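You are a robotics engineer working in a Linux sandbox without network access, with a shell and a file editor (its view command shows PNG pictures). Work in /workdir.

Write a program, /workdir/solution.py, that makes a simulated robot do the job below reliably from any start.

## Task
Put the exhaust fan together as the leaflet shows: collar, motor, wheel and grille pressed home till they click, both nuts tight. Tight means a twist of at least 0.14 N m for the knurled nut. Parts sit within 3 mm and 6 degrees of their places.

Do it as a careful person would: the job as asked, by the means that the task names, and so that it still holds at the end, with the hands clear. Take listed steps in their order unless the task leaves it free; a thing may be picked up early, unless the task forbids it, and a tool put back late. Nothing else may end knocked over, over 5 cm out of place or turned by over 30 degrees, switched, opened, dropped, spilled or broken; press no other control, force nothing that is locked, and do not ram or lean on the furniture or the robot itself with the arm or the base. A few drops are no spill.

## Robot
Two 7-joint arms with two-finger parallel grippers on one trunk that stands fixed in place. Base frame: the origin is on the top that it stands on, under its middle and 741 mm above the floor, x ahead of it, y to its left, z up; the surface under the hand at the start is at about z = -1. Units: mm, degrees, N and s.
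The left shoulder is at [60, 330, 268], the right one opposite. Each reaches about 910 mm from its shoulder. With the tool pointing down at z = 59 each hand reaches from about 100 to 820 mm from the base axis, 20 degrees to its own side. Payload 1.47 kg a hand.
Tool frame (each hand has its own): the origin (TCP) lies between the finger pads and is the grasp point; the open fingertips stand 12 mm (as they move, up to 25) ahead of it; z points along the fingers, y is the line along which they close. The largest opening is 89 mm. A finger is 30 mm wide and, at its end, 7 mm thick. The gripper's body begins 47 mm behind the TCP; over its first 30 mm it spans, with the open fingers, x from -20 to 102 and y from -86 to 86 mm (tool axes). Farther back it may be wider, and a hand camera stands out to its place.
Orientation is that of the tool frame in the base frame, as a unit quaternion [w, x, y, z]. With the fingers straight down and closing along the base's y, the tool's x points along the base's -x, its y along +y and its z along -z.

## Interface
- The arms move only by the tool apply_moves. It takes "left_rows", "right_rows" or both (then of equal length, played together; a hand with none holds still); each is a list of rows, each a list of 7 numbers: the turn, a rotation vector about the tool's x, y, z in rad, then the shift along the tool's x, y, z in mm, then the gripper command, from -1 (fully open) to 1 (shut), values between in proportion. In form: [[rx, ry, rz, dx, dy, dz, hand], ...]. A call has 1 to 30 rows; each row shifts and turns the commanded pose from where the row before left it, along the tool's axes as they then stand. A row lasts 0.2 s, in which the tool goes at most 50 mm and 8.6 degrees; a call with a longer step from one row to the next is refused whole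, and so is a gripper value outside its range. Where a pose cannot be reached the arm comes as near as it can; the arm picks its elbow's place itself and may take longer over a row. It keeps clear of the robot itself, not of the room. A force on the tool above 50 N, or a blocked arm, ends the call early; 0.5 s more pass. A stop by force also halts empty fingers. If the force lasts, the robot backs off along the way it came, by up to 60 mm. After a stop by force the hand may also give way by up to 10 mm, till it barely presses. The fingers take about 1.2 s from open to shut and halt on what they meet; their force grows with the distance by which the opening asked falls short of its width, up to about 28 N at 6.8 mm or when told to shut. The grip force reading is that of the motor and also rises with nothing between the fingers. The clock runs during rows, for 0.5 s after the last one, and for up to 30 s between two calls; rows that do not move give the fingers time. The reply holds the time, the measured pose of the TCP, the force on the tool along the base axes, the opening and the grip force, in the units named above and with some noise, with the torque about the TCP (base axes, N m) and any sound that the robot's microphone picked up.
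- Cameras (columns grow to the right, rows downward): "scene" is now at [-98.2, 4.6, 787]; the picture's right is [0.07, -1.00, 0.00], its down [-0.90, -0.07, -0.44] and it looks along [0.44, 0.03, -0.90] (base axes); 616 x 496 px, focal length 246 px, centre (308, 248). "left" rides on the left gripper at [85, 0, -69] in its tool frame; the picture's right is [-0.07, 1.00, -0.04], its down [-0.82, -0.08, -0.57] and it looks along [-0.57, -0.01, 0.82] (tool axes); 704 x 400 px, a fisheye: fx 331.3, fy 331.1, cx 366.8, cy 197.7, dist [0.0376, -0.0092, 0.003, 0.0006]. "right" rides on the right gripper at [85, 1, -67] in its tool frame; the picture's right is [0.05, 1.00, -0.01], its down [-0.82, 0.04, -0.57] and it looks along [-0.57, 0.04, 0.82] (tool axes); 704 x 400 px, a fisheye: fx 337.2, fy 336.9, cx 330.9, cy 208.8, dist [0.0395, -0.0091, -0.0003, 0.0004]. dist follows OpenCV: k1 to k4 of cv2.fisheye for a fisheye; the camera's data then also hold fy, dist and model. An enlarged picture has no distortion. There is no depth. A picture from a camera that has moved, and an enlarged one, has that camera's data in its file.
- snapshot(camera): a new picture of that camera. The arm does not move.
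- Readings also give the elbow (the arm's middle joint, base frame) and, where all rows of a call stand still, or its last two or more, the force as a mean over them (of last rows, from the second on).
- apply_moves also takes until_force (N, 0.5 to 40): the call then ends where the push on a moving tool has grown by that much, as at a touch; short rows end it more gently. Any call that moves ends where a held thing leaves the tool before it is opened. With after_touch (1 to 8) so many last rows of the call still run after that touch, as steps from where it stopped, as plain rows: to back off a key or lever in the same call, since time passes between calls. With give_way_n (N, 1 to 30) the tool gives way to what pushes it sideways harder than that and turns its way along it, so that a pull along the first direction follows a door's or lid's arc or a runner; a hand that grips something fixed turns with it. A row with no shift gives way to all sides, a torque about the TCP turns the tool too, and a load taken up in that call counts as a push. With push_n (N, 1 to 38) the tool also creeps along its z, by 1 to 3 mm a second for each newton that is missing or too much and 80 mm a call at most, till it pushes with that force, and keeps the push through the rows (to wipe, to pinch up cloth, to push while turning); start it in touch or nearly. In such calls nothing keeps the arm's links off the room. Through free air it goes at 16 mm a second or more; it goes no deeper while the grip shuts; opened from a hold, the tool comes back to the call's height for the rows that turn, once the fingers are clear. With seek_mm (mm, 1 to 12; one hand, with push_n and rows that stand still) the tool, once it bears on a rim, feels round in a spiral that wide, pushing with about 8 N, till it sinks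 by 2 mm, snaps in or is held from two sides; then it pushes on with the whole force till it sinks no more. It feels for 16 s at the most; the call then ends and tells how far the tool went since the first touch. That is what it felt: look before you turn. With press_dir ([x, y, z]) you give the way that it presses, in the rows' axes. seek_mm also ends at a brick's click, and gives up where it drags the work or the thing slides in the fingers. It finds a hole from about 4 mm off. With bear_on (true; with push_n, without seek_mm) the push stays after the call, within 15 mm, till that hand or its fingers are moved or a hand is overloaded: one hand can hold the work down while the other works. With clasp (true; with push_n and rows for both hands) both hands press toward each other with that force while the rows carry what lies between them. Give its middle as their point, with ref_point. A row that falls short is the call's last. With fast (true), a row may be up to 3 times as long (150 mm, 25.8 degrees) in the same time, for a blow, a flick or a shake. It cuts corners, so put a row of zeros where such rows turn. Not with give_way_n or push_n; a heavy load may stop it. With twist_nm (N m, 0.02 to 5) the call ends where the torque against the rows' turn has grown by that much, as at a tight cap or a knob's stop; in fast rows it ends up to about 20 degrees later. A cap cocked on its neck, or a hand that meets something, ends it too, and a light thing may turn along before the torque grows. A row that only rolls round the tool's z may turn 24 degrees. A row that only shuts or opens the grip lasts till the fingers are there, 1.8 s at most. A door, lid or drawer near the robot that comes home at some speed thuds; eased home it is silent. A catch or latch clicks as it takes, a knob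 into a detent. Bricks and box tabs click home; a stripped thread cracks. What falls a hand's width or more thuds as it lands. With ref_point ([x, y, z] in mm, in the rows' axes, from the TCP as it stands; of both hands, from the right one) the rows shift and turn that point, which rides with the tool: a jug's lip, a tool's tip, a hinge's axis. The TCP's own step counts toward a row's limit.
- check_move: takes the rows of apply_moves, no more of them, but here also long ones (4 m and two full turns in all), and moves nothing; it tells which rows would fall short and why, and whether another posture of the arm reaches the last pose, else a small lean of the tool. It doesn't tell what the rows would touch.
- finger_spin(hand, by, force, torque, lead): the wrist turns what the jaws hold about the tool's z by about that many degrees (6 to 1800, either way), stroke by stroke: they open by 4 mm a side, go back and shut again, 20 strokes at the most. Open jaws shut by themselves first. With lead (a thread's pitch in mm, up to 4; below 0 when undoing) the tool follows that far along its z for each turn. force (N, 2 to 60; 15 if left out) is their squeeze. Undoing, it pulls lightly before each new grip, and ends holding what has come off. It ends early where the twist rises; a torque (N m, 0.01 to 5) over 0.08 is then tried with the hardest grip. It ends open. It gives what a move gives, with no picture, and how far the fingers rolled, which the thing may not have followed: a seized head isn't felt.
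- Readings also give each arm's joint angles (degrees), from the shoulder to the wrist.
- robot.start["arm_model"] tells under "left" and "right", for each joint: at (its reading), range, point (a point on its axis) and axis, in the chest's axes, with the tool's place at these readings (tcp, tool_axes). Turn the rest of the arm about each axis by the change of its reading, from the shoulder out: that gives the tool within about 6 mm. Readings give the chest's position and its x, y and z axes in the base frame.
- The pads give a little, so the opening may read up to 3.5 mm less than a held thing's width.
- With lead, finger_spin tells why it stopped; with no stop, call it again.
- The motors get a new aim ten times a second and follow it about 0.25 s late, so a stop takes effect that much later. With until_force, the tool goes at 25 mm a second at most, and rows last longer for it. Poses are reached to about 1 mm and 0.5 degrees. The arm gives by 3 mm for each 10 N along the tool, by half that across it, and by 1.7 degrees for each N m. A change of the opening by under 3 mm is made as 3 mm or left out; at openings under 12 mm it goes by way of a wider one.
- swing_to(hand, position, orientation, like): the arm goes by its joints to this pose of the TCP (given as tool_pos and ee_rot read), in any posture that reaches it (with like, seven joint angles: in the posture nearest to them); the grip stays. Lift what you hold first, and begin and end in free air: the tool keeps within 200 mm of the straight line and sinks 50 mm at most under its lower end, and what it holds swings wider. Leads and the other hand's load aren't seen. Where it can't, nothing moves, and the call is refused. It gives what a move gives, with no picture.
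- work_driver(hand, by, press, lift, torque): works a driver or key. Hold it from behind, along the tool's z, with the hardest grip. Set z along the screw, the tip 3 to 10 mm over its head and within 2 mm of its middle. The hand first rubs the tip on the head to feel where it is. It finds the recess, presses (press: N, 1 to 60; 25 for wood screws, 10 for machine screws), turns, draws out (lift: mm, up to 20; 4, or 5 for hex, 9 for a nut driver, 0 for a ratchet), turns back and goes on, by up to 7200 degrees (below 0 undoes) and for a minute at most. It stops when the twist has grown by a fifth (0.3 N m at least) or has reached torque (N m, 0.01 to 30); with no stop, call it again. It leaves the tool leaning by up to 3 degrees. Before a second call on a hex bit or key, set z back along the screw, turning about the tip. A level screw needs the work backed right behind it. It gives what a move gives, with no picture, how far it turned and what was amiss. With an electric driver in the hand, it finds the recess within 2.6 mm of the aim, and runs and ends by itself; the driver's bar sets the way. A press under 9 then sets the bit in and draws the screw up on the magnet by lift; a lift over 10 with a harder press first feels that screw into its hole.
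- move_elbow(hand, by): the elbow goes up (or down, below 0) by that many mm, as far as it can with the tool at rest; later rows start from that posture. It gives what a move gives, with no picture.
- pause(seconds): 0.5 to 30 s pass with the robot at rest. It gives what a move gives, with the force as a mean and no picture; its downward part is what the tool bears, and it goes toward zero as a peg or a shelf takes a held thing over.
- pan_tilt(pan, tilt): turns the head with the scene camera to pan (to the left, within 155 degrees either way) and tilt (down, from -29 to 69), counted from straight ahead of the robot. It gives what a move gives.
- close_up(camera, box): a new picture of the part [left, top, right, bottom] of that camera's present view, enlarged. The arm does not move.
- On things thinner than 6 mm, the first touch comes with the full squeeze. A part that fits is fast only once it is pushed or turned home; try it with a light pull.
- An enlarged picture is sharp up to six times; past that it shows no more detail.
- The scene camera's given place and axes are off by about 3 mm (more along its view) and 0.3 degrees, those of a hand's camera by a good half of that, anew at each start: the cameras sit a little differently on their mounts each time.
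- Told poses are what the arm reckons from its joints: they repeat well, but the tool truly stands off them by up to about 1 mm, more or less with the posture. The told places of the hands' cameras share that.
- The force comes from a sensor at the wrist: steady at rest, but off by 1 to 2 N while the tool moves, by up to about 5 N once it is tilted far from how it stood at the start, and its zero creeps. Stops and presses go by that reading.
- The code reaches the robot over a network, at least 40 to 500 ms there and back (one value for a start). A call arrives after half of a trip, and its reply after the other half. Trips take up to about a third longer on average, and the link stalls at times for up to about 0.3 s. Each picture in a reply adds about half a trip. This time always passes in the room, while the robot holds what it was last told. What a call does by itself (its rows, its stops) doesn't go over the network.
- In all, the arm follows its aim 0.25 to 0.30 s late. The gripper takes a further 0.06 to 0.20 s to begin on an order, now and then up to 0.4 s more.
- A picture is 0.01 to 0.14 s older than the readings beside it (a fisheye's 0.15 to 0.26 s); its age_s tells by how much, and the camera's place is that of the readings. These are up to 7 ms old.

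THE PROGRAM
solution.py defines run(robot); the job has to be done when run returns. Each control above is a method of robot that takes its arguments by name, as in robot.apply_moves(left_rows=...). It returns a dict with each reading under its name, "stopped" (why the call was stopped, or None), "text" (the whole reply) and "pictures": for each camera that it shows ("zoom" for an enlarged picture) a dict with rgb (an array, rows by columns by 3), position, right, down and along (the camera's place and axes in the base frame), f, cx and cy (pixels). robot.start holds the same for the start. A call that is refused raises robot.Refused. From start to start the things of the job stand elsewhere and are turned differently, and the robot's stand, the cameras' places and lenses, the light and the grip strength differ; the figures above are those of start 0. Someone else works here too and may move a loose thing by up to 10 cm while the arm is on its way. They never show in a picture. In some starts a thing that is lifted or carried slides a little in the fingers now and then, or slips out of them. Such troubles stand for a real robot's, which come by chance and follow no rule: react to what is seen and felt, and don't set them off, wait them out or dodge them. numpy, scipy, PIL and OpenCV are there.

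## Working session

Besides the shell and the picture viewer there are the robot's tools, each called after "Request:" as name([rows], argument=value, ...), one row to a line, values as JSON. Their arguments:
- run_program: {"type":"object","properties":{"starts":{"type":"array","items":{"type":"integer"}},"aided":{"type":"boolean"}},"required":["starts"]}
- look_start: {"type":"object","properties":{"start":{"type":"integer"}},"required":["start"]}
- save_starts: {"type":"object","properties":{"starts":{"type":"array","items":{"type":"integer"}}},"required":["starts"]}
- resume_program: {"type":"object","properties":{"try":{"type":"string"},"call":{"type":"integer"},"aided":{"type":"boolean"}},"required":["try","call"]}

Start 0 reads:
clock: 0.0
left_tool_pos: [322.8, 221.4, 364.5]
left_ee_rot: [-0.001, 0.0, 1.0, -0.002]
left_contact_force: [0.0, 0.0, 0.0]
left_ft_torque: [0.0, 0.0, 0.0]
left_gripper_width: 88.9
left_finger_force: 0.1
left_joint angles: [55.2, -40.7, -20.8, 126.5, -13.2, 92.3, -141.4]
left_elbow: [-13.1, 467.0, 522.1]
right_tool_pos: [549.6, -329.8, 216.3]
right_ee_rot: [0.001, 0.0, 1.0, 0.0]
right_contact_force: [0.0, 0.0, 0.0]
right_ft_torque: [0.0, 0.0, 0.0]
right_gripper_width: 88.9
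right_finger_force: 0.0
right_joint angles: [104.9, -40.2, -87.9, 111.0, -41.8, 75.4, -149.7]
right_elbow: [158.8, -498.1, 492.9]
chest position: [-0.1, 0.0, 267.9]
chest axes: [[1.0, 0.0, 0.0], [0.0, 1.0, 0.0], [0.0, 0.0, 1.0]]
head pan, tilt: [4.2, 64.0]
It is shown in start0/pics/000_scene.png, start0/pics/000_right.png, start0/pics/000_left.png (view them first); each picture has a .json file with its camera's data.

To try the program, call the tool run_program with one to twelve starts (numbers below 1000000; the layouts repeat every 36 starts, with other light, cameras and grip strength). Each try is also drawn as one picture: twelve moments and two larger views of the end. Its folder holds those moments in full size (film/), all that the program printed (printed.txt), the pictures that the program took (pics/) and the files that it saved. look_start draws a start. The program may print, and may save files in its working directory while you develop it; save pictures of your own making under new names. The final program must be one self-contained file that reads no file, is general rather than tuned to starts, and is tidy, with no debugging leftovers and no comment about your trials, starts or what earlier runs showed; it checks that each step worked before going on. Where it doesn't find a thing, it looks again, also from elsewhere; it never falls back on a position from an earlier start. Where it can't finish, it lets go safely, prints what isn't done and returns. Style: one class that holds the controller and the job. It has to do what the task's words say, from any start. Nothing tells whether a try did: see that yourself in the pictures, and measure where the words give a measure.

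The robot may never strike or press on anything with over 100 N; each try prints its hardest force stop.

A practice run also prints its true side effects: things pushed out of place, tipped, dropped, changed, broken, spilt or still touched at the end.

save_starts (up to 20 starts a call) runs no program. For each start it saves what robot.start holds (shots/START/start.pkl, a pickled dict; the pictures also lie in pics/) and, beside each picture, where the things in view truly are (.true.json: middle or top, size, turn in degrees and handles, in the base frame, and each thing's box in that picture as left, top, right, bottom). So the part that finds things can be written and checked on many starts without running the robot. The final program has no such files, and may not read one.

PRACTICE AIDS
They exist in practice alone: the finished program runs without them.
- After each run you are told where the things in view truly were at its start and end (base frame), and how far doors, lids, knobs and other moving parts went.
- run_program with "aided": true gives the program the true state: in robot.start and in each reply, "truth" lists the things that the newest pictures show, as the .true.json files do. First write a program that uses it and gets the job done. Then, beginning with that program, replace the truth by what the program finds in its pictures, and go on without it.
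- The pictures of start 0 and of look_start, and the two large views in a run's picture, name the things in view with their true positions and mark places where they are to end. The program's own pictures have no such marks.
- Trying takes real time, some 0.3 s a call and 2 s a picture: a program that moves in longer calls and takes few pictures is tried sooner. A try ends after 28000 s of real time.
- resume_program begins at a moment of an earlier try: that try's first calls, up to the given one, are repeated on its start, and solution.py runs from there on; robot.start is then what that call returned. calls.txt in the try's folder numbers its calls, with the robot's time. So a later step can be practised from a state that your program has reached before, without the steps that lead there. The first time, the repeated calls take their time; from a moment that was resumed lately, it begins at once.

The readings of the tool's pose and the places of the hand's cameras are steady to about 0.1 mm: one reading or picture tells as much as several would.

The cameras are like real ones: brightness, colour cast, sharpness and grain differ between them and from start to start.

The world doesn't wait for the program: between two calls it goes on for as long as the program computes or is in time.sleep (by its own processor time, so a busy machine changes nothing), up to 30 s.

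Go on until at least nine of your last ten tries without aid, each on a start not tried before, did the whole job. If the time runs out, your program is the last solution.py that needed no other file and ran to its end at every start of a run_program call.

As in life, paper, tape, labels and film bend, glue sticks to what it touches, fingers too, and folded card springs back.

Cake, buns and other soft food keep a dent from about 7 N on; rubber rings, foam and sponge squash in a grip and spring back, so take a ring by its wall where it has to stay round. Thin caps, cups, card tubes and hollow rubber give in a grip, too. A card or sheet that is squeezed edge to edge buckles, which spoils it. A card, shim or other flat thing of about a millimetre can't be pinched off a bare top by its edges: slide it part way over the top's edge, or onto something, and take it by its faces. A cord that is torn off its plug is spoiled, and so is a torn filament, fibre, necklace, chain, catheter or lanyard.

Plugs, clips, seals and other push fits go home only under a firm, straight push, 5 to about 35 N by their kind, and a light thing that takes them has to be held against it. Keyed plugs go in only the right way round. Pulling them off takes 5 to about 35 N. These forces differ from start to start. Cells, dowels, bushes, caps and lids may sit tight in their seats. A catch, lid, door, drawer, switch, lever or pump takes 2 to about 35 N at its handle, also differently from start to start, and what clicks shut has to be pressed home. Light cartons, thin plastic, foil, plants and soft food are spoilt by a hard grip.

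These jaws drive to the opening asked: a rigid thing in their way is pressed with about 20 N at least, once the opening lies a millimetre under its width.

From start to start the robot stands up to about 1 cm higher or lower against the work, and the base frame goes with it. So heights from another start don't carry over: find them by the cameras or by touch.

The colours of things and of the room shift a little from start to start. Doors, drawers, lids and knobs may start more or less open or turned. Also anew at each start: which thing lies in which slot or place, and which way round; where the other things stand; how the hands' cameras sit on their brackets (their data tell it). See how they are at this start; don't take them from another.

```bash
cd /workdir; ls -laR . | head -50; for f in start0/pics/*.json; do echo $f; cat $f; echo; done; nproc; free -g; python3 -V; pip list 2>/dev/null
```

```text
.:
total 16
drwxr-xr-x  4 agent agent 4096 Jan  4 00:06 .
drwxr-xr-x 22 root  root  4096 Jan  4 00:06 ..
drwxr-xr-x  2 agent agent 4096 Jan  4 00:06 pics
drwxr-xr-x  3 agent agent 4096 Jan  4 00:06 start0

./pics:
total 8
drwxr-xr-x 2 agent agent 4096 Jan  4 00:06 .
drwxr-xr-x 4 agent agent 4096 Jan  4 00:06 ..

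./start0:
total 12
drwxr-xr-x 3 agent agent 4096 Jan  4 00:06 .
drwxr-xr-x 4 agent agent 4096 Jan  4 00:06 ..
drwxr-xr-x 2 agent agent 4096 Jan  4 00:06 pics

./start0/pics:
total 1228
drwxr-xr-x 2 agent agent   4096 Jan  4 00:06 .
drwxr-xr-x 3 agent agent   4096 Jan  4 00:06 ..
-rw-r--r-- 1 agent agent    271 Jan  1  1970 000_left.json
-rw-r--r-- 1 agent agent 450912 Jan  1  1970 000_left.png
-rw-r--r-- 1 agent agent    272 Jan  1  1970 000_right.json
-rw-r--r-- 1 agent agent 333435 Jan  1  1970 000_right.png
-rw-r--r-- 1 agent agent    191 Jan  1  1970 000_scene.json
-rw-r--r-- 1 agent agent 445888 Jan  1  1970 000_scene.png
start0/pics/000_left.json
{"position": [237.2, 222.3, 434.8], "right": [0.0653, 0.9972, 0.0342], "down": [0.8181, -0.0731, 0.5703], "along": [0.5712, -0.0093, -0.8208], "f": 331.3, "cx": 366.8, "cy": 197.7, "fy": 331.1, "dist": [0.0376, -0.0092, 0.003, 0.0006], "model": "fisheye", "age_s": 0.183}
start0/pics/000_right.json
{"position": [464.3, -329.2, 283.7], "right": [-0.0531, 0.9985, 0.0126], "down": [0.8163, 0.0361, 0.5765], "along": [0.5752, 0.0408, -0.817], "f": 337.2, "cx": 330.9, "cy": 208.8, "fy": 336.9, "dist": [0.0395, -0.0091, -0.0003, 0.0004], "model": "fisheye", "age_s": 0.231}
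start0/pics/000_scene.json
{"position": [-98.2, 4.6, 787.0], "right": [0.073, -0.9973, 0.0], "down": [-0.8963, -0.0656, -0.4385], "along": [0.4373, 0.032, -0.8987], "f": 245.9, "cx": 308.0, "cy": 248.0, "age_s": 0.042}
2
               total        used        free      shared  buff/cache   available
Mem:               3           0           3           0           0           3
Swap:              0           0           0
Python 3.13.15
```

View /workdir/start0/pics/000_scene.png

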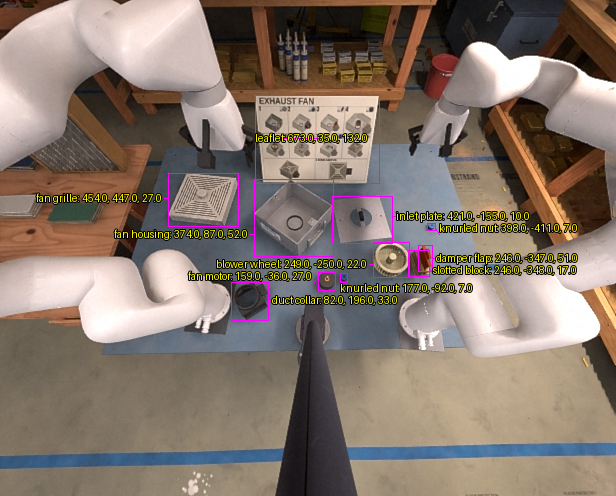

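View /workdir/start0/pics/000_right.png

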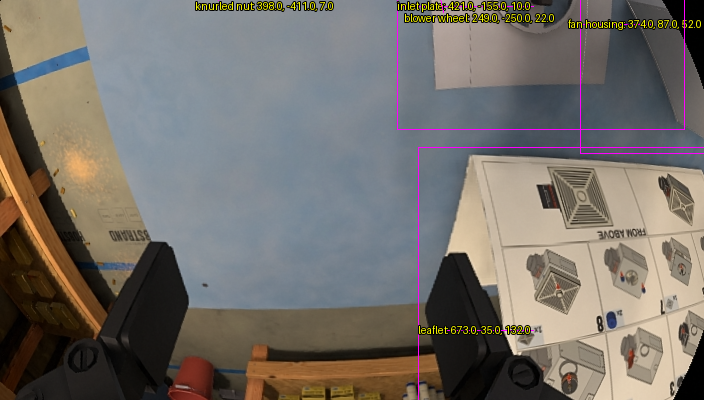

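View /workdir/start0/pics/000_left.png

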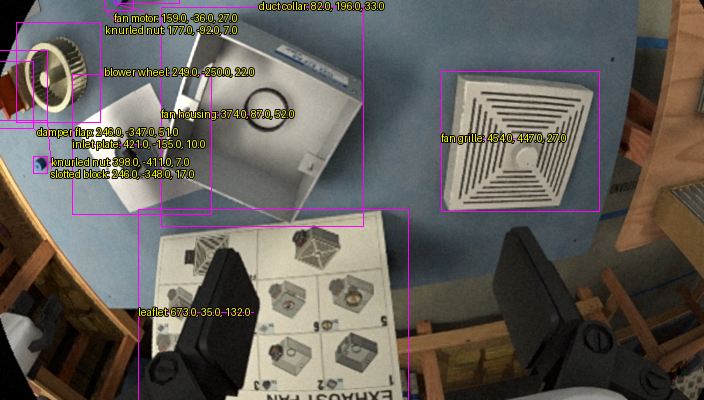

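Request:
save_starts(starts=[0,1,2,3,4,5,6,7,8,9,10,11,12,13,14,15,16,17])

```text
shots/0: start.pkl, pics/000_scene.true.json, pics/000_right.true.json, pics/000_left.true.json
shots/1: start.pkl, pics/000_scene.true.json, pics/000_right.true.json, pics/000_left.true.json
shots/2: start.pkl, pics/000_scene.true.json, pics/000_right.true.json, pics/000_left.true.json
shots/3: start.pkl, pics/000_scene.true.json, pics/000_right.true.json, pics/000_left.true.json
shots/4: start.pkl, pics/000_scene.true.json, pics/000_right.true.json, pics/000_left.true.json
shots/5: start.pkl, pics/000_scene.true.json, pics/000_right.true.json, pics/000_left.true.json
shots/6: start.pkl, pics/000_scene.true.json, pics/000_right.true.json, pics/000_left.true.json
shots/7: start.pkl, pics/000_scene.true.json, pics/000_right.true.json, pics/000_left.true.json
shots/8: start.pkl, pics/000_scene.true.json, pics/000_right.true.json, pics/000_left.true.json
shots/9: start.pkl, pics/000_scene.true.json, pics/000_right.true.json, pics/000_left.true.json
shots/10: start.pkl, pics/000_scene.true.json, pics/000_right.true.json, pics/000_left.true.json
shots/11: start.pkl, pics/000_scene.true.json, pics/000_right.true.json, pics/000_left.true.json
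shots/12: start.pkl, pics/000_scene.true.json, pics/000_right.true.json, pics/000_left.true.json
shots/13: start.pkl, pics/000_scene.true.json, pics/000_right.true.json, pics/000_left.true.json
shots/14: start.pkl, pics/000_scene.true.json, pics/000_right.true.json, pics/000_left.true.json
shots/15: start.pkl, pics/000_scene.true.json, pics/000_right.true.json, pics/000_left.true.json
shots/16: start.pkl, pics/000_scene.true.json, pics/000_right.true.json, pics/000_left.true.json
shots/17: start.pkl, pics/000_scene.true.json, pics/000_right.true.json, pics/000_left.true.json
```

```bash
cd /workdir; ls -R shots | head -40; cat shots/0/pics/*scene*.true.json; python3 -c "
import numpy, scipy, cv2, PIL; print(numpy.__version__, scipy.__version__, cv2.__version__, PIL.__version__)
import importlib
for m in ['matplotlib','skimage','sklearn','torch','numba']:
    try: importlib.import_module(m); print(m,'ok')
    except Exception as e: print(m,'no')
"
```

```text
shots:
0
1
10
11
12
13
14
15
16
17
2
3
4
5
6
7
8
9

shots/0:
pics
start.pkl

shots/0/pics:
000_left.json
000_left.png
000_left.true.json
000_right.json
000_right.png
000_right.true.json
000_scene.json
000_scene.png
000_scene.true.json

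shots/1:
pics
start.pkl

shots/1/pics:
{"time_s": 0.0, "things": [{"name": "fan housing", "centre": [374.0, 87.0, 52.0], "size": [198.0, 190.0, 107.0], "yaw": -124.0, "tilt": 0, "foot_top_z": [-1.0, 106.0], "box": [254, 179, 333, 256]}, {"name": "damper flap", "centre": [246.0, -347.0, 51.0], "size": [10.0, 76.0, 88.0], "yaw": -80.0, "tilt": 1, "foot_top_z": [7.0, 95.0], "box": [418, 245, 432, 271]}, {"name": "inlet plate", "centre": [421.0, -155.0, 10.0], "size": [190.0, 190.0, 23.0], "yaw": -79.0, "tilt": 0, "foot_top_z": [-1.0, 22.0], "box": [332, 196, 392, 243]}, {"name": "duct collar", "centre": [82.0, 196.0, 33.0], "size": [68.0, 90.0, 100.0], "yaw": -52.0, "tilt": 90, "foot_top_z": [-1.0, 67.0], "box": [231, 282, 268, 320]}, {"name": "fan motor", "centre": [159.0, -36.0, 27.0], "size": [53.0, 53.0, 56.0], "yaw": 144.0, "tilt": 0, "foot_top_z": [-1.0, 55.0], "box": [318, 272, 335, 290]}, {"name": "blower wheel", "centre": [249.0, -250.0, 22.0], "size": [108.0, 108.0, 46.0], "yaw": -179.0, "tilt": 0, "foot_top_z": [-1.0, 45.0], "box": [373, 242, 409, 277]}, {"name": "knurled nut", "centre": [177.0, -92.0, 7.0], "size": [22.0, 22.0, 17.0], "yaw": -119.0, "tilt": 0, "foot_top_z": [-1.0, 16.0], "box": [340, 273, 347, 282]}, {"name": "knurled nut", "centre": [398.0, -411.0, 7.0], "size": [22.0, 22.0, 17.0], "yaw": 68.0, "tilt": 0, "foot_top_z": [-1.0, 16.0], "box": [427, 223, 435, 230]}, {"name": "fan grille", "centre": [454.0, 447.0, 27.0], "size": [200.0, 200.0, 56.0], "yaw": -93.0, "tilt": 0, "foot_top_z": [-1.0, 55.0], "box": [168, 173, 238, 226]}, {"name": "slotted block", "centre": [246.0, -348.0, 17.0], "size": [50.0, 80.0, 36.0], "yaw": -80.0, "tilt": 0, "foot_top_z": [-1.0, 35.0], "box": [408, 250, 429, 276]}, {"name": "leaflet", "centre": [673.0, 35.0, 132.0],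 "size": [420.0, 193.0, 265.0], "yaw": -86.0, "tilt": 0, "foot_top_z": [-1.0, 264.0], "box": [255, 95, 379, 183]}]}2.3.5 1.16.1 4.12.0 12.3.0
matplotlib no
skimage no
sklearn no
torch no
numba no
```

```bash
cd /workdir; python3 -c "
import json,pickle
for s in range(18):
    t=json.load(open(f'shots/{s}/pics/000_scene.true.json'))
    print('---',s)
    for th in t['things']:
        print('  ',th['name'],th['centre'],th['size'],th['yaw'],th['tilt'],th['foot_top_z'], {k:v for k,v in th.items() if k not in ('name','centre','size','yaw','tilt','foot_top_z','box')})
d=pickle.load(open('shots/1/start.pkl','rb'))
for k,v in d.items():
    if k!='pictures': print(k,v)
print(d['pictures'].keys(), d['pictures']['left'].keys())
"
```

```text
--- 0
   fan housing [374.0, 87.0, 52.0] [198.0, 190.0, 107.0] -124.0 0 [-1.0, 106.0] {}
   damper flap [246.0, -347.0, 51.0] [10.0, 76.0, 88.0] -80.0 1 [7.0, 95.0] {}
   inlet plate [421.0, -155.0, 10.0] [190.0, 190.0, 23.0] -79.0 0 [-1.0, 22.0] {}
   duct collar [82.0, 196.0, 33.0] [68.0, 90.0, 100.0] -52.0 90 [-1.0, 67.0] {}
   fan motor [159.0, -36.0, 27.0] [53.0, 53.0, 56.0] 144.0 0 [-1.0, 55.0] {}
   blower wheel [249.0, -250.0, 22.0] [108.0, 108.0, 46.0] -179.0 0 [-1.0, 45.0] {}
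   knurled nut [177.0, -92.0, 7.0] [22.0, 22.0, 17.0] -119.0 0 [-1.0, 16.0] {}
   knurled nut [398.0, -411.0, 7.0] [22.0, 22.0, 17.0] 68.0 0 [-1.0, 16.0] {}
   fan grille [454.0, 447.0, 27.0] [200.0, 200.0, 56.0] -93.0 0 [-1.0, 55.0] {}
   slotted block [246.0, -348.0, 17.0] [50.0, 80.0, 36.0] -80.0 0 [-1.0, 35.0] {}
   leaflet [673.0, 35.0, 132.0] [420.0, 193.0, 265.0] -86.0 0 [-1.0, 264.0] {}
--- 1
   fan housing [244.0, -39.0, 46.0] [198.0, 190.0, 107.0] -122.0 0 [-7.0, 100.0] {}
   damper flap [330.0, -383.0, 45.0] [10.0, 76.0, 88.0] -68.0 1 [1.0, 89.0] {}
   inlet plate [484.0, -287.0, 4.0] [190.0, 190.0, 23.0] -159.0 0 [-7.0, 16.0] {}
   duct collar [289.0, -268.0, 27.0] [68.0, 90.0, 100.0] 89.0 90 [-7.0, 61.0] {}
   fan motor [478.0, 202.0, 21.0] [53.0, 53.0, 56.0] 138.0 0 [-7.0, 49.0] {}
   blower wheel [198.0, 283.0, 16.0] [108.0, 108.0, 46.0] -95.0 0 [-7.0, 39.0] {}
   knurled nut [79.0, -77.0, 1.0] [22.0, 22.0, 17.0] -87.0 0 [-7.0, 10.0] {}
   knurled nut [107.0, -228.0, 1.0] [22.0, 22.0, 17.0] -110.0 0 [-7.0, 10.0] {}
   fan grille [481.0, 425.0, 21.0] [200.0, 200.0, 56.0] 81.0 0 [-7.0, 49.0] {}
   slotted block [330.0, -384.0, 11.0] [50.0, 80.0, 36.0] -68.0 0 [-7.0, 29.0] {}
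   leaflet [667.0, 47.0, 125.0] [420.0, 193.0, 265.0] -81.0 0 [-7.0, 258.0] {}
--- 2
   fan housing [237.0, 80.0, 47.0] [198.0, 190.0, 107.0] -93.0 0 [-6.0, 101.0] {}
   damper flap [252.0, -325.0, 46.0] [10.0, 76.0, 88.0] -115.0 1 [1.0, 90.0] {}
   inlet plate [397.0, -397.0, 5.0] [190.0, 190.0, 23.0] 167.0 0 [-6.0, 17.0] {}
   duct collar [366.0, -149.0, 28.0] [68.0, 90.0, 100.0] -97.0 90 [-6.0, 62.0] {}
   fan motor [118.0, 237.0, 22.0] [53.0, 53.0, 56.0] -177.0 0 [-6.0, 50.0] {}
   blower wheel [208.0, 370.0, 17.0] [108.0, 108.0, 46.0] 9.0 0 [-6.0, 40.0] {}
   knurled nut [173.0, -140.0, 2.0] [22.0, 22.0, 17.0] 47.0 0 [-6.0, 11.0] {}
   knurled nut [34.0, 105.0, 2.0] [22.0, 22.0, 17.0] -13.0 0 [-6.0, 11.0] {}
   fan grille [405.0, 329.0, 22.0] [200.0, 200.0, 56.0] -81.0 0 [-6.0, 50.0] {}
   leaflet [606.0, -18.0, 126.0] [420.0, 193.0, 265.0] -89.0 0 [-6.0, 259.0] {}
   slotted block [252.0, -326.0, 12.0] [50.0, 80.0, 36.0] -115.0 0 [-6.0, 30.0] {}
--- 3
   fan housing [174.0, 97.0, 46.0] [198.0, 190.0, 107.0] 80.0 0 [-8.0, 99.0] {}
   damper flap [255.0, -284.0, 44.0] [10.0, 76.0, 88.0] -72.0 1 [0.0, 88.0] {}
   inlet plate [527.0, -207.0, 4.0] [190.0, 190.0, 23.0] 128.0 0 [-8.0, 15.0] {}
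   duct collar [55.0, 473.0, 26.0] [68.0, 90.0, 100.0] 68.0 90 [-8.0, 60.0] {}
   fan motor [311.0, 338.0, 20.0] [53.0, 53.0, 56.0] -50.0 0 [-8.0, 48.0] {}
   blower wheel [171.0, -142.0, 15.0] [108.0, 108.0, 46.0] 170.0 0 [-8.0, 38.0] {}
   knurled nut [348.0, 57.0, 1.0] [22.0, 22.0, 17.0] 5.0 0 [-8.0, 9.0] {}
   knurled nut [399.0, 190.0, 1.0] [22.0, 22.0, 17.0] 48.0 0 [-8.0, 9.0] {}
   fan grille [288.0, 566.0, 20.0] [200.0, 200.0, 56.0] 75.0 0 [-8.0, 48.0] {}
   leaflet [609.0, 242.0, 125.0] [420.0, 193.0, 265.0] -87.0 0 [-8.0, 257.0] {}
--- 4
   fan housing [271.0, 55.0, 52.0] [198.0, 190.0, 107.0] 6.0 0 [-2.0, 105.0] {}
   damper flap [221.0, -374.0, 50.0] [10.0, 76.0, 88.0] -84.0 1 [6.0, 94.0] {}
   inlet plate [466.0, -188.0, 10.0] [190.0, 190.0, 23.0] 10.0 0 [-2.0, 21.0] {}
   duct collar [66.0, 201.0, 32.0] [68.0, 90.0, 100.0] 119.0 90 [-2.0, 66.0] {}
   fan motor [494.0, 152.0, 26.0] [53.0, 53.0, 56.0] 75.0 0 [-2.0, 54.0] {}
   blower wheel [512.0, 15.0, 21.0] [108.0, 108.0, 46.0] -109.0 0 [-2.0, 44.0] {}
   knurled nut [255.0, -258.0, 7.0] [22.0, 22.0, 17.0] 152.0 0 [-2.0, 15.0] {}
   knurled nut [277.0, -96.0, 7.0] [22.0, 22.0, 17.0] -126.0 0 [-2.0, 15.0] {}
   fan grille [335.0, 322.0, 26.0] [200.0, 200.0, 56.0] -90.0 0 [-2.0, 54.0] {}
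   leaflet [686.0, 57.0, 131.0] [420.0, 193.0, 265.0] -85.0 0 [-2.0, 263.0] {}
   slotted block [221.0, -375.0, 16.0] [50.0, 80.0, 36.0] -84.0 0 [-2.0, 34.0] {}
--- 5
   fan housing [364.0, 34.0, 52.0] [198.0, 190.0, 107.0] 178.0 0 [-1.0, 106.0] {}
   damper flap [235.0, -312.0, 51.0] [10.0, 76.0, 88.0] -88.0 1 [7.0, 95.0] {}
   inlet plate [427.0, -253.0, 10.0] [190.0, 190.0, 23.0] -90.0 0 [-1.0, 22.0] {}
   duct collar [320.0, 482.0, 33.0] [68.0, 90.0, 100.0] 72.0 90 [-1.0, 67.0] {}
   fan motor [241.0, 225.0, 27.0] [53.0, 53.0, 56.0] -109.0 0 [-1.0, 55.0] {}
   blower wheel [204.0, -105.0, 22.0] [108.0, 108.0, 46.0] 126.0 0 [-1.0, 45.0] {}
   knurled nut [145.0, -246.0, 7.0] [22.0, 22.0, 17.0] 14.0 0 [-1.0, 16.0] {}
   knurled nut [159.0, 17.0, 7.0] [22.0, 22.0, 17.0] 24.0 0 [-1.0, 16.0] {}
   fan grille [458.0, 253.0, 27.0] [200.0, 200.0, 56.0] -108.0 0 [-1.0, 55.0] {}
   leaflet [652.0, -15.0, 132.0] [420.0, 193.0, 265.0] -93.0 0 [-1.0, 264.0] {}
   slotted block [235.0, -313.0, 17.0] [50.0, 80.0, 36.0] -88.0 0 [-1.0, 35.0] {}
--- 6
   fan housing [275.0, -98.0, 54.0] [198.0, 190.0, 107.0] -89.0 0 [0.0, 107.0] {}
   damper flap [213.0, -586.0, 52.0] [10.0, 76.0, 88.0] -110.0 1 [8.0, 96.0] {}
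   inlet plate [486.0, -493.0, 12.0] [190.0, 190.0, 23.0] -109.0 0 [0.0, 23.0] {}
   duct collar [447.0, -190.0, 34.0] [68.0, 90.0, 100.0] -11.0 90 [0.0, 68.0] {}
   fan motor [67.0, -117.0, 28.0] [53.0, 53.0, 56.0] -40.0 0 [0.0, 56.0] {}
   blower wheel [-43.0, 170.0, 23.0] [108.0, 108.0, 46.0] 11.0 0 [0.0, 46.0] {}
   knurled nut [44.0, -189.0, 9.0] [22.0, 22.0, 17.0] 22.0 0 [0.0, 17.0] {}
   knurled nut [372.0, -333.0, 9.0] [22.0, 22.0, 17.0] -177.0 0 [0.0, 17.0] {}
   fan grille [295.0, 183.0, 28.0] [200.0, 200.0, 56.0] 92.0 0 [0.0, 56.0] {}
   slotted block [213.0, -587.0, 18.0] [50.0, 80.0, 36.0] -110.0 0 [0.0, 36.0] {}
   leaflet [614.0, -133.0, 133.0] [420.0, 193.0, 265.0] -81.0 0 [0.0, 265.0] {}
--- 7
   fan housing [553.0, 114.0, 47.0] [198.0, 190.0, 107.0] 0.0 0 [-7.0, 100.0] {}
   damper flap [136.0, 215.0, 45.0] [10.0, 76.0, 88.0] -152.0 1 [1.0, 89.0] {}
   inlet plate [234.0, -91.0, 5.0] [190.0, 190.0, 23.0] 174.0 0 [-7.0, 16.0] {}
   duct collar [289.0, 242.0, 27.0] [68.0, 90.0, 100.0] 117.0 90 [-7.0, 61.0] {}
   fan motor [656.0, -57.0, 21.0] [53.0, 53.0, 56.0] 11.0 0 [-7.0, 49.0] {}
   blower wheel [801.0, 204.0, 16.0] [108.0, 108.0, 46.0] 117.0 0 [-7.0, 39.0] {}
   knurled nut [399.0, 276.0, 2.0] [22.0, 22.0, 17.0] 110.0 0 [-7.0, 10.0] {}
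   knurled nut [510.0, 245.0, 2.0] [22.0, 22.0, 17.0] 52.0 0 [-7.0, 10.0] {}
   fan grille [874.0, -11.0, 21.0] [200.0, 200.0, 56.0] 84.0 0 [-7.0, 49.0] {}
   leaflet [569.0, -272.0, 126.0] [420.0, 193.0, 265.0] -174.0 0 [-7.0, 259.0] {}
   slotted block [135.0, 215.0, 11.0] [50.0, 80.0, 36.0] -152.0 0 [-7.0, 29.0] {}
--- 8
   fan housing [346.0, 180.0, 44.0] [198.0, 190.0, 107.0] -98.0 0 [-10.0, 97.0] {}
   damper flap [163.0, -163.0, 42.0] [10.0, 76.0, 88.0] -88.0 1 [-2.0, 86.0] {}
   inlet plate [454.0, -140.0, 2.0] [190.0, 190.0, 23.0] 64.0 0 [-10.0, 13.0] {}
   duct collar [158.0, -25.0, 24.0] [68.0, 90.0, 100.0] -147.0 90 [-10.0, 58.0] {}
   fan motor [246.0, 341.0, 18.0] [53.0, 53.0, 56.0] -76.0 0 [-10.0, 46.0] {}
   blower wheel [164.0, 616.0, 13.0] [108.0, 108.0, 46.0] -139.0 0 [-10.0, 36.0] {}
   knurled nut [205.0, 127.0, -1.0] [22.0, 22.0, 17.0] 95.0 0 [-10.0, 7.0] {}
   knurled nut [157.0, 193.0, -1.0] [22.0, 22.0, 17.0] -119.0 0 [-10.0, 7.0] {}
   fan grille [430.0, 452.0, 18.0] [200.0, 200.0, 56.0] 178.0 0 [-10.0, 46.0] {}
   leaflet [668.0, 183.0, 123.0] [420.0, 193.0, 265.0] -94.0 0 [-10.0, 255.0] {}
--- 9
   fan housing [373.0, -155.0, 46.0] [198.0, 190.0, 107.0] 97.0 0 [-8.0, 99.0] {}
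   damper flap [193.0, -461.0, 44.0] [10.0, 76.0, 88.0] -100.0 1 [0.0, 89.0] {}
   inlet plate [445.0, -374.0, 4.0] [190.0, 190.0, 23.0] -76.0 0 [-8.0, 15.0] {}
   duct collar [256.0, 228.0, 26.0] [68.0, 90.0, 100.0] 21.0 90 [-8.0, 60.0] {}
   fan motor [178.0, 86.0, 20.0] [53.0, 53.0, 56.0] -125.0 0 [-8.0, 48.0] {}
   blower wheel [170.0, -191.0, 15.0] [108.0, 108.0, 46.0] 58.0 0 [-8.0, 38.0] {}
   knurled nut [257.0, -372.0, 1.0] [22.0, 22.0, 17.0] -161.0 0 [-8.0, 9.0] {}
   knurled nut [111.0, 43.0, 1.0] [22.0, 22.0, 17.0] -85.0 0 [-8.0, 9.0] {}
   fan grille [534.0, 211.0, 20.0] [200.0, 200.0, 56.0] 80.0 0 [-8.0, 48.0] {}
   leaflet [643.0, -141.0, 125.0] [420.0, 193.0, 265.0] -87.0 0 [-8.0, 258.0] {}
   slotted block [192.0, -462.0, 10.0] [50.0, 80.0, 36.0] -100.0 0 [-8.0, 28.0] {}
--- 10
   fan housing [180.0, 54.0, 49.0] [198.0, 190.0, 107.0] 91.0 0 [-5.0, 102.0] {}
   damper flap [309.0, -299.0, 47.0] [10.0, 76.0, 88.0] -119.0 1 [3.0, 91.0] {}
   inlet plate [489.0, -353.0, 7.0] [190.0, 190.0, 23.0] 174.0 0 [-5.0, 18.0] {}
   duct collar [94.0, -195.0, 29.0] [68.0, 90.0, 100.0] 95.0 90 [-5.0, 63.0] {}
   fan motor [420.0, 137.0, 23.0] [53.0, 53.0, 56.0] -165.0 0 [-5.0, 51.0] {}
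   blower wheel [268.0, 304.0, 18.0] [108.0, 108.0, 46.0] -81.0 0 [-5.0, 41.0] {}
   knurled nut [319.0, -158.0, 4.0] [22.0, 22.0, 17.0] 65.0 0 [-5.0, 12.0] {}
   knurled nut [224.0, -179.0, 4.0] [22.0, 22.0, 17.0] 58.0 0 [-5.0, 12.0] {}
   fan grille [476.0, 306.0, 23.0] [200.0, 200.0, 56.0] -2.0 0 [-5.0, 51.0] {}
   slotted block [309.0, -300.0, 13.0] [50.0, 80.0, 36.0] -119.0 0 [-5.0, 31.0] {}
   leaflet [685.0, 2.0, 128.0] [420.0, 193.0, 265.0] -96.0 0 [-5.0, 261.0] {}
--- 11
   fan housing [263.0, 16.0, 49.0] [198.0, 190.0, 107.0] 119.0 0 [-5.0, 102.0] {}
   damper flap [268.0, -437.0, 47.0] [10.0, 76.0, 88.0] -108.0 1 [3.0, 92.0] {}
   inlet plate [365.0, -249.0, 7.0] [190.0, 190.0, 23.0] 80.0 0 [-5.0, 18.0] {}
   duct collar [145.0, -196.0, 29.0] [68.0, 90.0, 100.0] 65.0 90 [-5.0, 63.0] {}
   fan motor [125.0, 220.0, 23.0] [53.0, 53.0, 56.0] 138.0 0 [-5.0, 51.0] {}
   blower wheel [215.0, 426.0, 18.0] [108.0, 108.0, 46.0] 26.0 0 [-5.0, 41.0] {}
   knurled nut [173.0, -304.0, 4.0] [22.0, 22.0, 17.0] -17.0 0 [-5.0, 12.0] {}
   knurled nut [410.0, -90.0, 4.0] [22.0, 22.0, 17.0] 28.0 0 [-5.0, 12.0] {}
   fan grille [503.0, 367.0, 23.0] [200.0, 200.0, 56.0] 47.0 0 [-5.0, 51.0] {}
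   leaflet [653.0, -40.0, 128.0] [420.0, 193.0, 265.0] -87.0 0 [-5.0, 261.0] {}
--- 12
   fan housing [498.0, -30.0, 44.0] [198.0, 190.0, 107.0] -86.0 0 [-10.0, 97.0] {}
   damper flap [144.0, 113.0, 42.0] [10.0, 76.0, 88.0] 138.0 1 [-2.0, 86.0] {}
   inlet plate [242.0, -110.0, 2.0] [190.0, 190.0, 23.0] 8.0 0 [-10.0, 13.0] {}
   duct collar [859.0, 16.0, 24.0] [68.0, 90.0, 100.0] -123.0 90 [-10.0, 58.0] {}
   fan motor [718.0, 49.0, 18.0] [53.0, 53.0, 56.0] -158.0 0 [-10.0, 46.0] {}
   blower wheel [305.0, 100.0, 13.0] [108.0, 108.0, 46.0] 146.0 0 [-10.0, 36.0] {}
   knurled nut [255.0, 203.0, -1.0] [22.0, 22.0, 17.0] -36.0 0 [-10.0, 7.0] {}
   knurled nut [432.0, 233.0, -1.0] [22.0, 22.0, 17.0] 177.0 0 [-10.0, 7.0] {}
   fan grille [848.0, -219.0, 18.0] [200.0, 200.0, 56.0] -180.0 0 [-10.0, 46.0] {}
   leaflet [469.0, -365.0, 123.0] [420.0, 193.0, 265.0] 174.0 0 [-10.0, 256.0] {}
   slotted block [143.0, 114.0, 8.0] [50.0, 80.0, 36.0] 138.0 0 [-10.0, 26.0] {}
--- 13
   fan housing [326.0, -26.0, 52.0] [198.0, 190.0, 107.0] 94.0 0 [-1.0, 106.0] {}
   damper flap [165.0, -431.0, 51.0] [10.0, 76.0, 88.0] -97.0 1 [7.0, 95.0] {}
   inlet plate [456.0, -315.0, 10.0] [190.0, 190.0, 23.0] -176.0 0 [-1.0, 22.0] {}
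   duct collar [250.0, -314.0, 33.0] [68.0, 90.0, 100.0] 8.0 90 [-1.0, 67.0] {}
   fan motor [141.0, 155.0, 27.0] [53.0, 53.0, 56.0] 132.0 0 [-1.0, 55.0] {}
   blower wheel [218.0, 324.0, 22.0] [108.0, 108.0, 46.0] 7.0 0 [-1.0, 45.0] {}
   knurled nut [179.0, 17.0, 7.0] [22.0, 22.0, 17.0] -40.0 0 [-1.0, 16.0] {}
   knurled nut [137.0, -4.0, 7.0] [22.0, 22.0, 17.0] 111.0 0 [-1.0, 16.0] {}
   fan grille [458.0, 352.0, 27.0] [200.0, 200.0, 56.0] -31.0 0 [-1.0, 55.0] {}
   leaflet [678.0, -43.0, 131.0] [420.0, 193.0, 265.0] -87.0 0 [-1.0, 264.0] {}
--- 14
   fan housing [-306.0, 85.0, 51.0] [198.0, 190.0, 107.0] -14.0 0 [-2.0, 105.0] {}
   damper flap [-117.0, 548.0, 50.0] [10.0, 76.0, 88.0] 104.0 1 [6.0, 94.0] {}
   inlet plate [-360.0, 549.0, 9.0] [190.0, 190.0, 23.0] 18.0 0 [-2.0, 21.0] {}
   duct collar [-8.0, 458.0, 32.0] [68.0, 90.0, 100.0] 165.0 90 [-2.0, 66.0] {}
   fan motor [17.0, 228.0, 26.0] [53.0, 53.0, 56.0] 56.0 0 [-2.0, 54.0] {}
   blower wheel [-114.0, -155.0, 21.0] [108.0, 108.0, 46.0] 169.0 0 [-2.0, 44.0] {}
   knurled nut [-158.0, 184.0, 6.0] [22.0, 22.0, 17.0] 125.0 0 [-2.0, 15.0] {}
   knurled nut [-108.0, 297.0, 6.0] [22.0, 22.0, 17.0] -116.0 0 [-2.0, 15.0] {}
   fan grille [-427.0, -161.0, 26.0] [200.0, 200.0, 56.0] 12.0 0 [-2.0, 54.0] {}
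--- 15
   fan housing [307.0, 135.0, 51.0] [198.0, 190.0, 107.0] 79.0 0 [-3.0, 104.0] {}
   damper flap [268.0, -308.0, 49.0] [10.0, 76.0, 88.0] -46.0 1 [5.0, 93.0] {}
   inlet plate [457.0, -225.0, 9.0] [190.0, 190.0, 23.0] -78.0 0 [-3.0, 20.0] {}
   duct collar [102.0, -179.0, 31.0] [68.0, 90.0, 100.0] 146.0 90 [-3.0, 65.0] {}
   fan motor [509.0, 199.0, 25.0] [53.0, 53.0, 56.0] 109.0 0 [-3.0, 53.0] {}
   blower wheel [198.0, 487.0, 20.0] [108.0, 108.0, 46.0] -158.0 0 [-3.0, 43.0] {}
   knurled nut [206.0, 357.0, 6.0] [22.0, 22.0, 17.0] 85.0 0 [-3.0, 14.0] {}
   knurled nut [376.0, -60.0, 6.0] [22.0, 22.0, 17.0] -158.0 0 [-3.0, 14.0] {}
   fan grille [401.0, 525.0, 25.0] [200.0, 200.0, 56.0] 23.0 0 [-3.0, 53.0] {}
   leaflet [658.0, 117.0, 130.0] [420.0, 193.0, 265.0] -87.0 0 [-3.0, 262.0] {}
--- 16
   fan housing [667.0, 52.0, 44.0] [198.0, 190.0, 107.0] -96.0 0 [-9.0, 98.0] {}
   damper flap [177.0, 158.0, 43.0] [10.0, 76.0, 88.0] 126.0 1 [-1.0, 87.0] {}
   inlet plate [178.0, -74.0, 2.0] [190.0, 190.0, 23.0] -82.0 0 [-9.0, 14.0] {}
   duct collar [316.0, 172.0, 25.0] [68.0, 90.0, 100.0] 119.0 90 [-9.0, 59.0] {}
   fan motor [686.0, -134.0, 19.0] [53.0, 53.0, 56.0] 174.0 0 [-9.0, 47.0] {}
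   blower wheel [865.0, 276.0, 14.0] [108.0, 108.0, 46.0] 158.0 0 [-9.0, 37.0] {}
   knurled nut [366.0, 34.0, -1.0] [22.0, 22.0, 17.0] -75.0 0 [-9.0, 8.0] {}
   knurled nut [500.0, 86.0, -1.0] [22.0, 22.0, 17.0] -55.0 0 [-9.0, 8.0] {}
   fan grille [911.0, -136.0, 19.0] [200.0, 200.0, 56.0] 175.0 0 [-9.0, 47.0] {}
   leaflet [535.0, -332.0, 123.0] [420.0, 193.0, 265.0] 178.0 0 [-9.0, 256.0] {}
   slotted block [176.0, 159.0, 9.0] [50.0, 80.0, 36.0] 126.0 0 [-9.0, 27.0] {}
--- 17
   fan housing [398.0, 94.0, 45.0] [198.0, 190.0, 107.0] 48.0 0 [-9.0, 98.0] {}
   damper flap [187.0, -264.0, 43.0] [10.0, 76.0, 88.0] -124.0 1 [-1.0, 87.0] {}
   inlet plate [414.0, -234.0, 3.0] [190.0, 190.0, 23.0] 117.0 0 [-9.0, 14.0] {}
   duct collar [192.0, -139.0, 25.0] [68.0, 90.0, 100.0] 85.0 90 [-9.0, 59.0] {}
   fan motor [133.0, 165.0, 19.0] [53.0, 53.0, 56.0] 60.0 0 [-9.0, 47.0] {}
   blower wheel [276.0, 355.0, 14.0] [108.0, 108.0, 46.0] 17.0 0 [-9.0, 37.0] {}
   knurled nut [27.0, -86.0, 0.0] [22.0, 22.0, 17.0] -179.0 0 [-9.0, 8.0] {}
   knurled nut [116.0, -9.0, 0.0] [22.0, 22.0, 17.0] -27.0 0 [-9.0, 8.0] {}
   fan grille [454.0, 341.0, 19.0] [200.0, 200.0, 56.0] -10.0 0 [-9.0, 47.0] {}
   leaflet [659.0, 80.0, 124.0] [420.0, 193.0, 265.0] -97.0 0 [-9.0, 256.0] {}
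   slotted block [186.0, -265.0, 9.0] [50.0, 80.0, 36.0] -124.0 0 [-9.0, 27.0] {}
stopped None
text clock: 0.0
left_tool_pos: [388.6, 251.5, 348.9]
left_ee_rot: [0.0, 0.0, 1.0, 0.0]
left_contact_force: [0.0, 0.0, 0.0]
left_ft_torque: [0.0, 0.0, 0.0]
left_gripper_width: 88.8
left_finger_force: 0.2
left_joint angles: [68.5, -38.0, -38.0, 121.7, -22.3, 89.9, -143.1]
left_elbow: [36.0, 479.1, 523.9]
right_tool_pos: [433.7, -162.5, 288.6]
right_ee_rot: [0.0, 0.003, 1.0, 0.001]
right_contact_force: [0.0, 0.0, 0.0]
right_ft_torque: [0.0, 0.0, 0.0]
right_gripper_width: 88.8
right_finger_force: 0.1
right_joint angles: [66.2, -17.1, -37.2, 120.7, -10.6, 73.4, -146.4]
right_elbow: [69.8, -385.2, 560.1]
chest position: [0.0, 0.1, 268.0]
chest axes: [[1.0, -0.0005, 0.0], [0.0005, 1.0, 0.0], [0.0, 0.0, 1.0]]
head pan, tilt: [3.7, 62.7]
clock 0.0
left_tool_pos [388.6, 251.5, 348.9]
left_ee_rot [0.0, 0.0, 1.0, 0.0]
left_contact_force [0.0, 0.0, 0.0]
left_ft_torque [0.0, 0.0, 0.0]
left_gripper_width 88.8
left_finger_force 0.2
left_joint angles [68.5, -38.0, -38.0, 121.7, -22.3, 89.9, -143.1]
left_elbow [36.0, 479.1, 523.9]
right_tool_pos [433.7, -162.5, 288.6]
right_ee_rot [0.0, 0.003, 1.0, 0.001]
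right_contact_force [0.0, 0.0, 0.0]
right_ft_torque [0.0, 0.0, 0.0]
right_gripper_width 88.8
right_finger_force 0.1
right_joint angles [66.2, -17.1, -37.2, 120.7, -10.6, 73.4, -146.4]
right_elbow [69.8, -385.2, 560.1]
chest position [0.0, 0.1, 268.0]
chest axes [[1.0, -0.0005, 0.0], [0.0005, 1.0, 0.0], [0.0, 0.0, 1.0]]
head pan, tilt [3.7, 62.7]
arm_model {'left': {'at': [68.49, -38.02, -38.03, 121.68, -22.31, 89.93, -143.12], 'range': [[-175.0, 175.0], [-116.0, 118.0], [-175.0, 175.0], [-3.0, 181.0], [-175.0, 175.0], [-95.0, 178.0], [-175.0, 175.0]], 'point': [[60.0, 330.0, 0.0], [60.0, 330.0, 0.0], [-6.2, 497.9, 230.9], [35.9, 479.4, 256.3], [327.6, 297.4, 327.7], [327.6, 297.4, 327.7], [388.4, 251.8, 230.7]], 'axis': [[0.0, 0.0, -1.0], [0.9303, 0.3667, 0.0], [0.2259, -0.573, -0.7878], [0.5548, 0.7404, -0.3795], [-0.8, 0.6, 0.0009], [0.6, 0.8, 0.0001], [-0.0003, 0.0001, 1.0]], 'slides': [False, False, False, False, False, False, False], 'tcp': [388.4, 251.8, 80.9], 'tool_axes': [[-1.0, -0.0002, -0.0003], [-0.0002, 1.0, -0.0001], [0.0003, -0.0001, -1.0]]}, 'right': {'at': [66.22, -17.13, -37.16, 120.66, -10.63, 73.41, -146.37], 'range': [[-175.0, 175.0], [-116.0, 118.0], [-175.0, 175.0], [-3.0, 181.0], [-175.0, 175.0], [-95.0, 178.0], [-175.0, 175.0]], 'point': [[60.0, -330.0, 0.0], [60.0, -330.0, 0.0], [25.2, -409.0, 280.0], [70.3, -385.2, 292.4], [370.5, -204.5, 267.6], [370.5, -204.5, 267.6], [433.9, -162.6, 170.6]], 'axis': [[0.0, 0.0, 1.0], [-0.9151, 0.4032, 0.0], [-0.1187, -0.2695, 0.9557], [-0.4966, 0.8496, 0.1779], [0.8002, 0.5275, -0.2854], [-0.5501, 0.8351, 0.0011], [-0.0006, 0.0009, -1.0]], 'slides': [False, False, False, False, False, False, False], 'tcp': [433.8, -162.5, 20.8], 'tool_axes': [[-1.0, 0.0045, 0.0006], [0.0045, 1.0, 0.0009], [-0.0006, 0.0009, -1.0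]]}}
dict_keys(['scene', 'right', 'left']) dict_keys(['position', 'right', 'down', 'along', 'f', 'cx', 'cy', 'fy', 'dist', 'model', 'age_s', 'rgb'])
```

```bash
cd /workdir; mkdir -p v; python3 -c "
from PIL import Image
W=Image.new('RGB',(3*640,3*480))
for i in range(9):
    im=Image.open(f'shots/{i}/pics/000_scene.png').crop((140,90,460,330)).resize((640,480),Image.LANCZOS)
    W.paste(im,((i%3)*640,(i//3)*480))
W.save('v/a.png')
"
```

```text
(no output)
```

View /workdir/v/a.png

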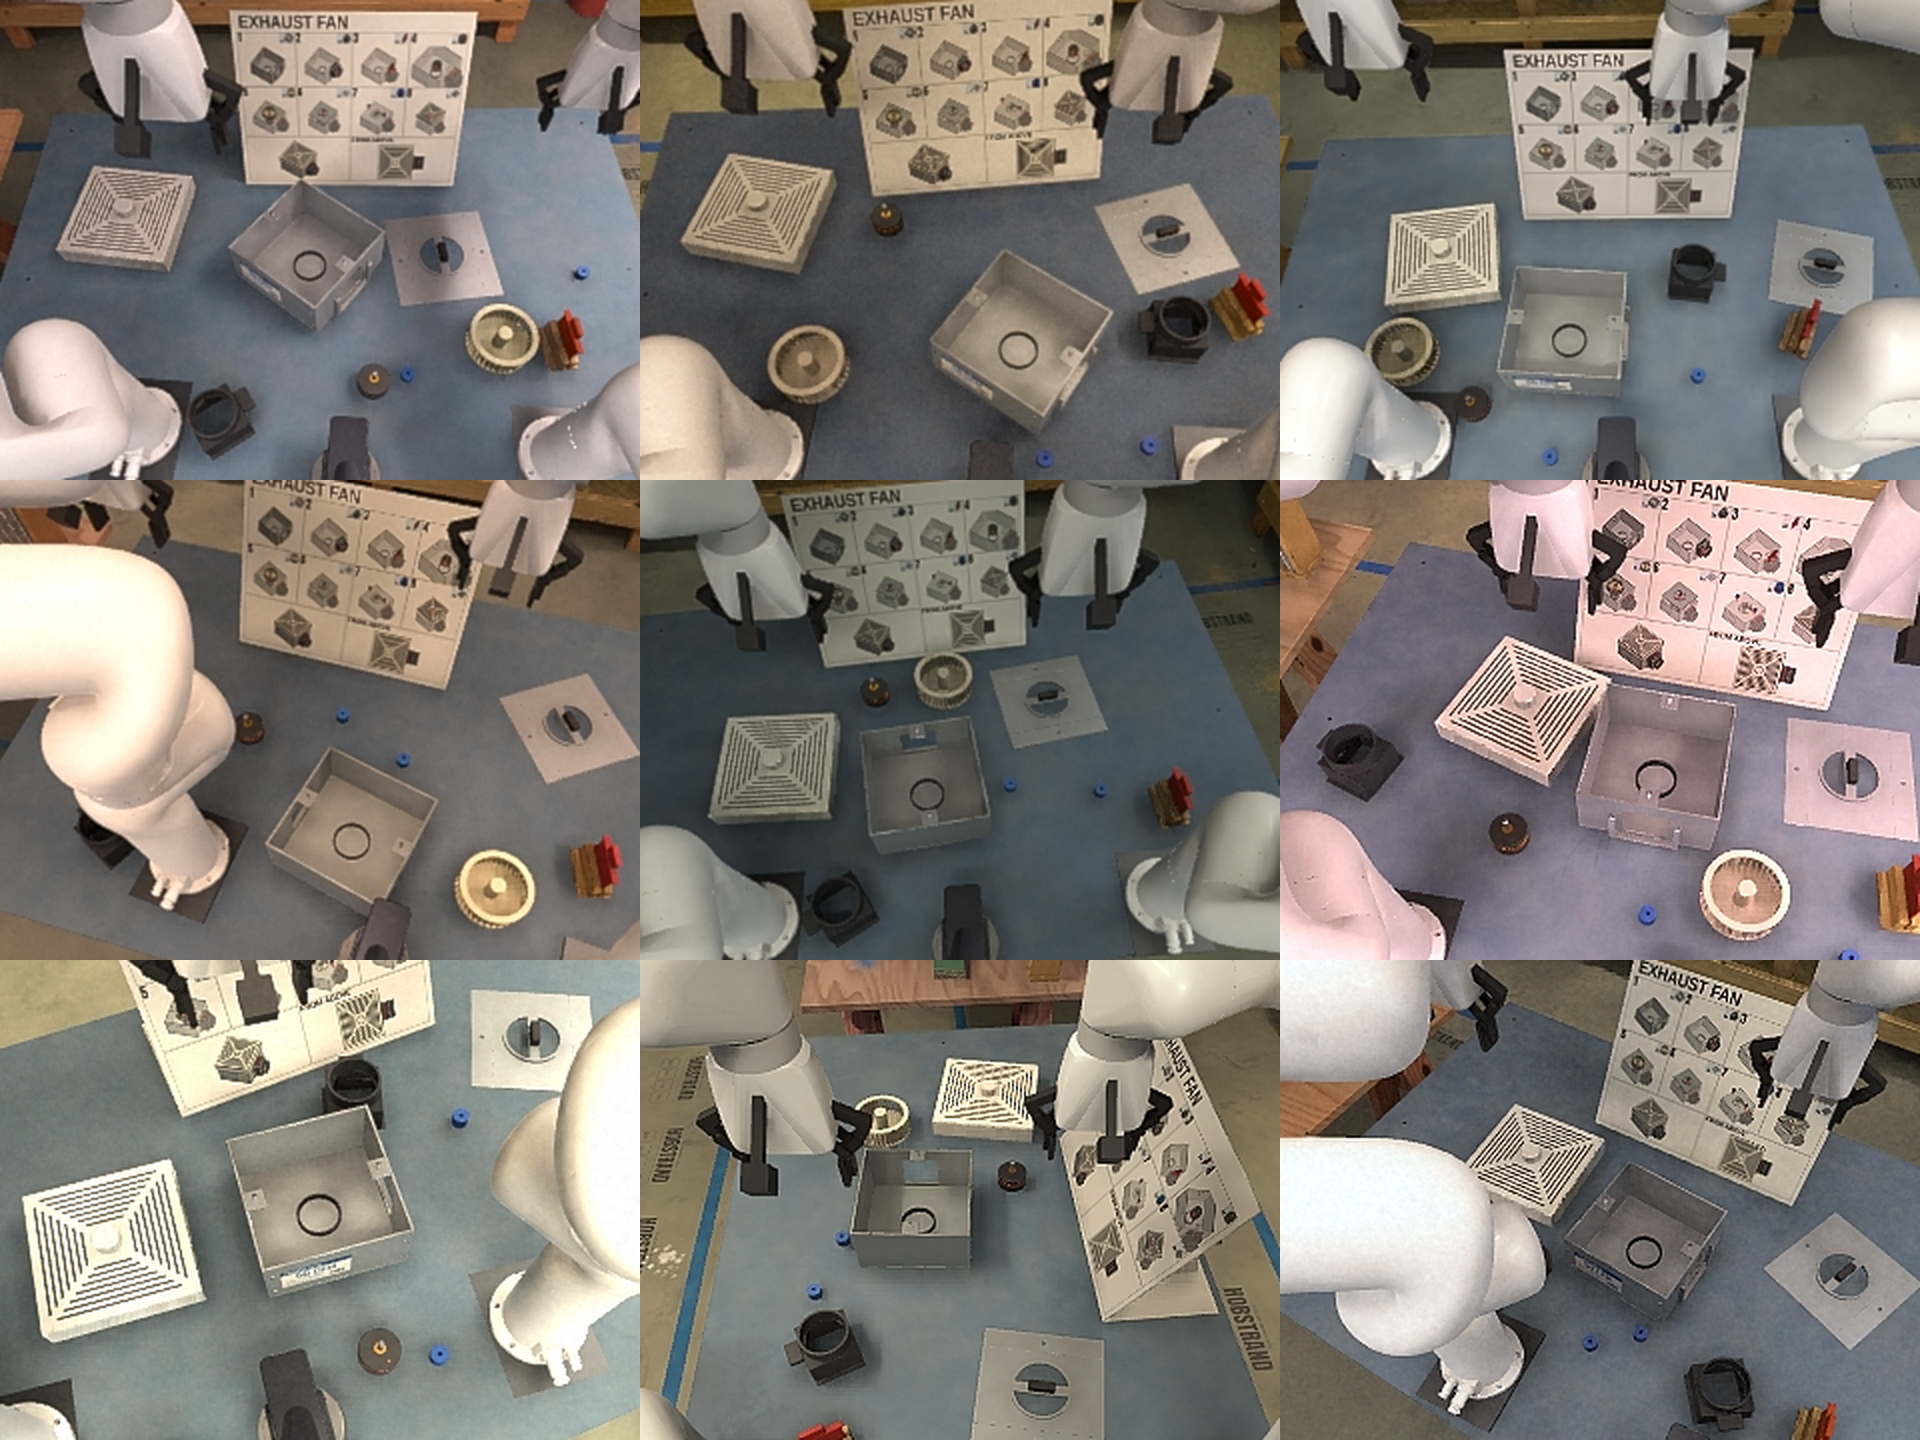

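Request:
save_starts(starts=[18,19,20,21,22,23,24,25,26,27,28,29,30,31,32,33,34,35])

```text
shots/18: start.pkl, pics/000_scene.true.json, pics/000_right.true.json, pics/000_left.true.json
shots/19: start.pkl, pics/000_scene.true.json, pics/000_right.true.json, pics/000_left.true.json
shots/20: start.pkl, pics/000_scene.true.json, pics/000_right.true.json, pics/000_left.true.json
shots/21: start.pkl, pics/000_scene.true.json, pics/000_right.true.json, pics/000_left.true.json
shots/22: start.pkl, pics/000_scene.true.json, pics/000_right.true.json, pics/000_left.true.json
shots/23: start.pkl, pics/000_scene.true.json, pics/000_right.true.json, pics/000_left.true.json
shots/24: start.pkl, pics/000_scene.true.json, pics/000_right.true.json, pics/000_left.true.json
shots/25: start.pkl, pics/000_scene.true.json, pics/000_right.true.json, pics/000_left.true.json
shots/26: start.pkl, pics/000_scene.true.json, pics/000_right.true.json, pics/000_left.true.json
shots/27: start.pkl, pics/000_scene.true.json, pics/000_right.true.json, pics/000_left.true.json
shots/28: start.pkl, pics/000_scene.true.json, pics/000_right.true.json, pics/000_left.true.json
shots/29: start.pkl, pics/000_scene.true.json, pics/000_right.true.json, pics/000_left.true.json
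shots/30: start.pkl, pics/000_scene.true.json, pics/000_right.true.json, pics/000_left.true.json
shots/31: start.pkl, pics/000_scene.true.json, pics/000_right.true.json, pics/000_left.true.json
shots/32: start.pkl, pics/000_scene.true.json, pics/000_right.true.json, pics/000_left.true.json
shots/33: start.pkl, pics/000_scene.true.json, pics/000_right.true.json, pics/000_left.true.json
shots/34: start.pkl, pics/000_scene.true.json, pics/000_right.true.json, pics/000_left.true.json
shots/35: start.pkl, pics/000_scene.true.json, pics/000_right.true.json, pics/000_left.true.json
```

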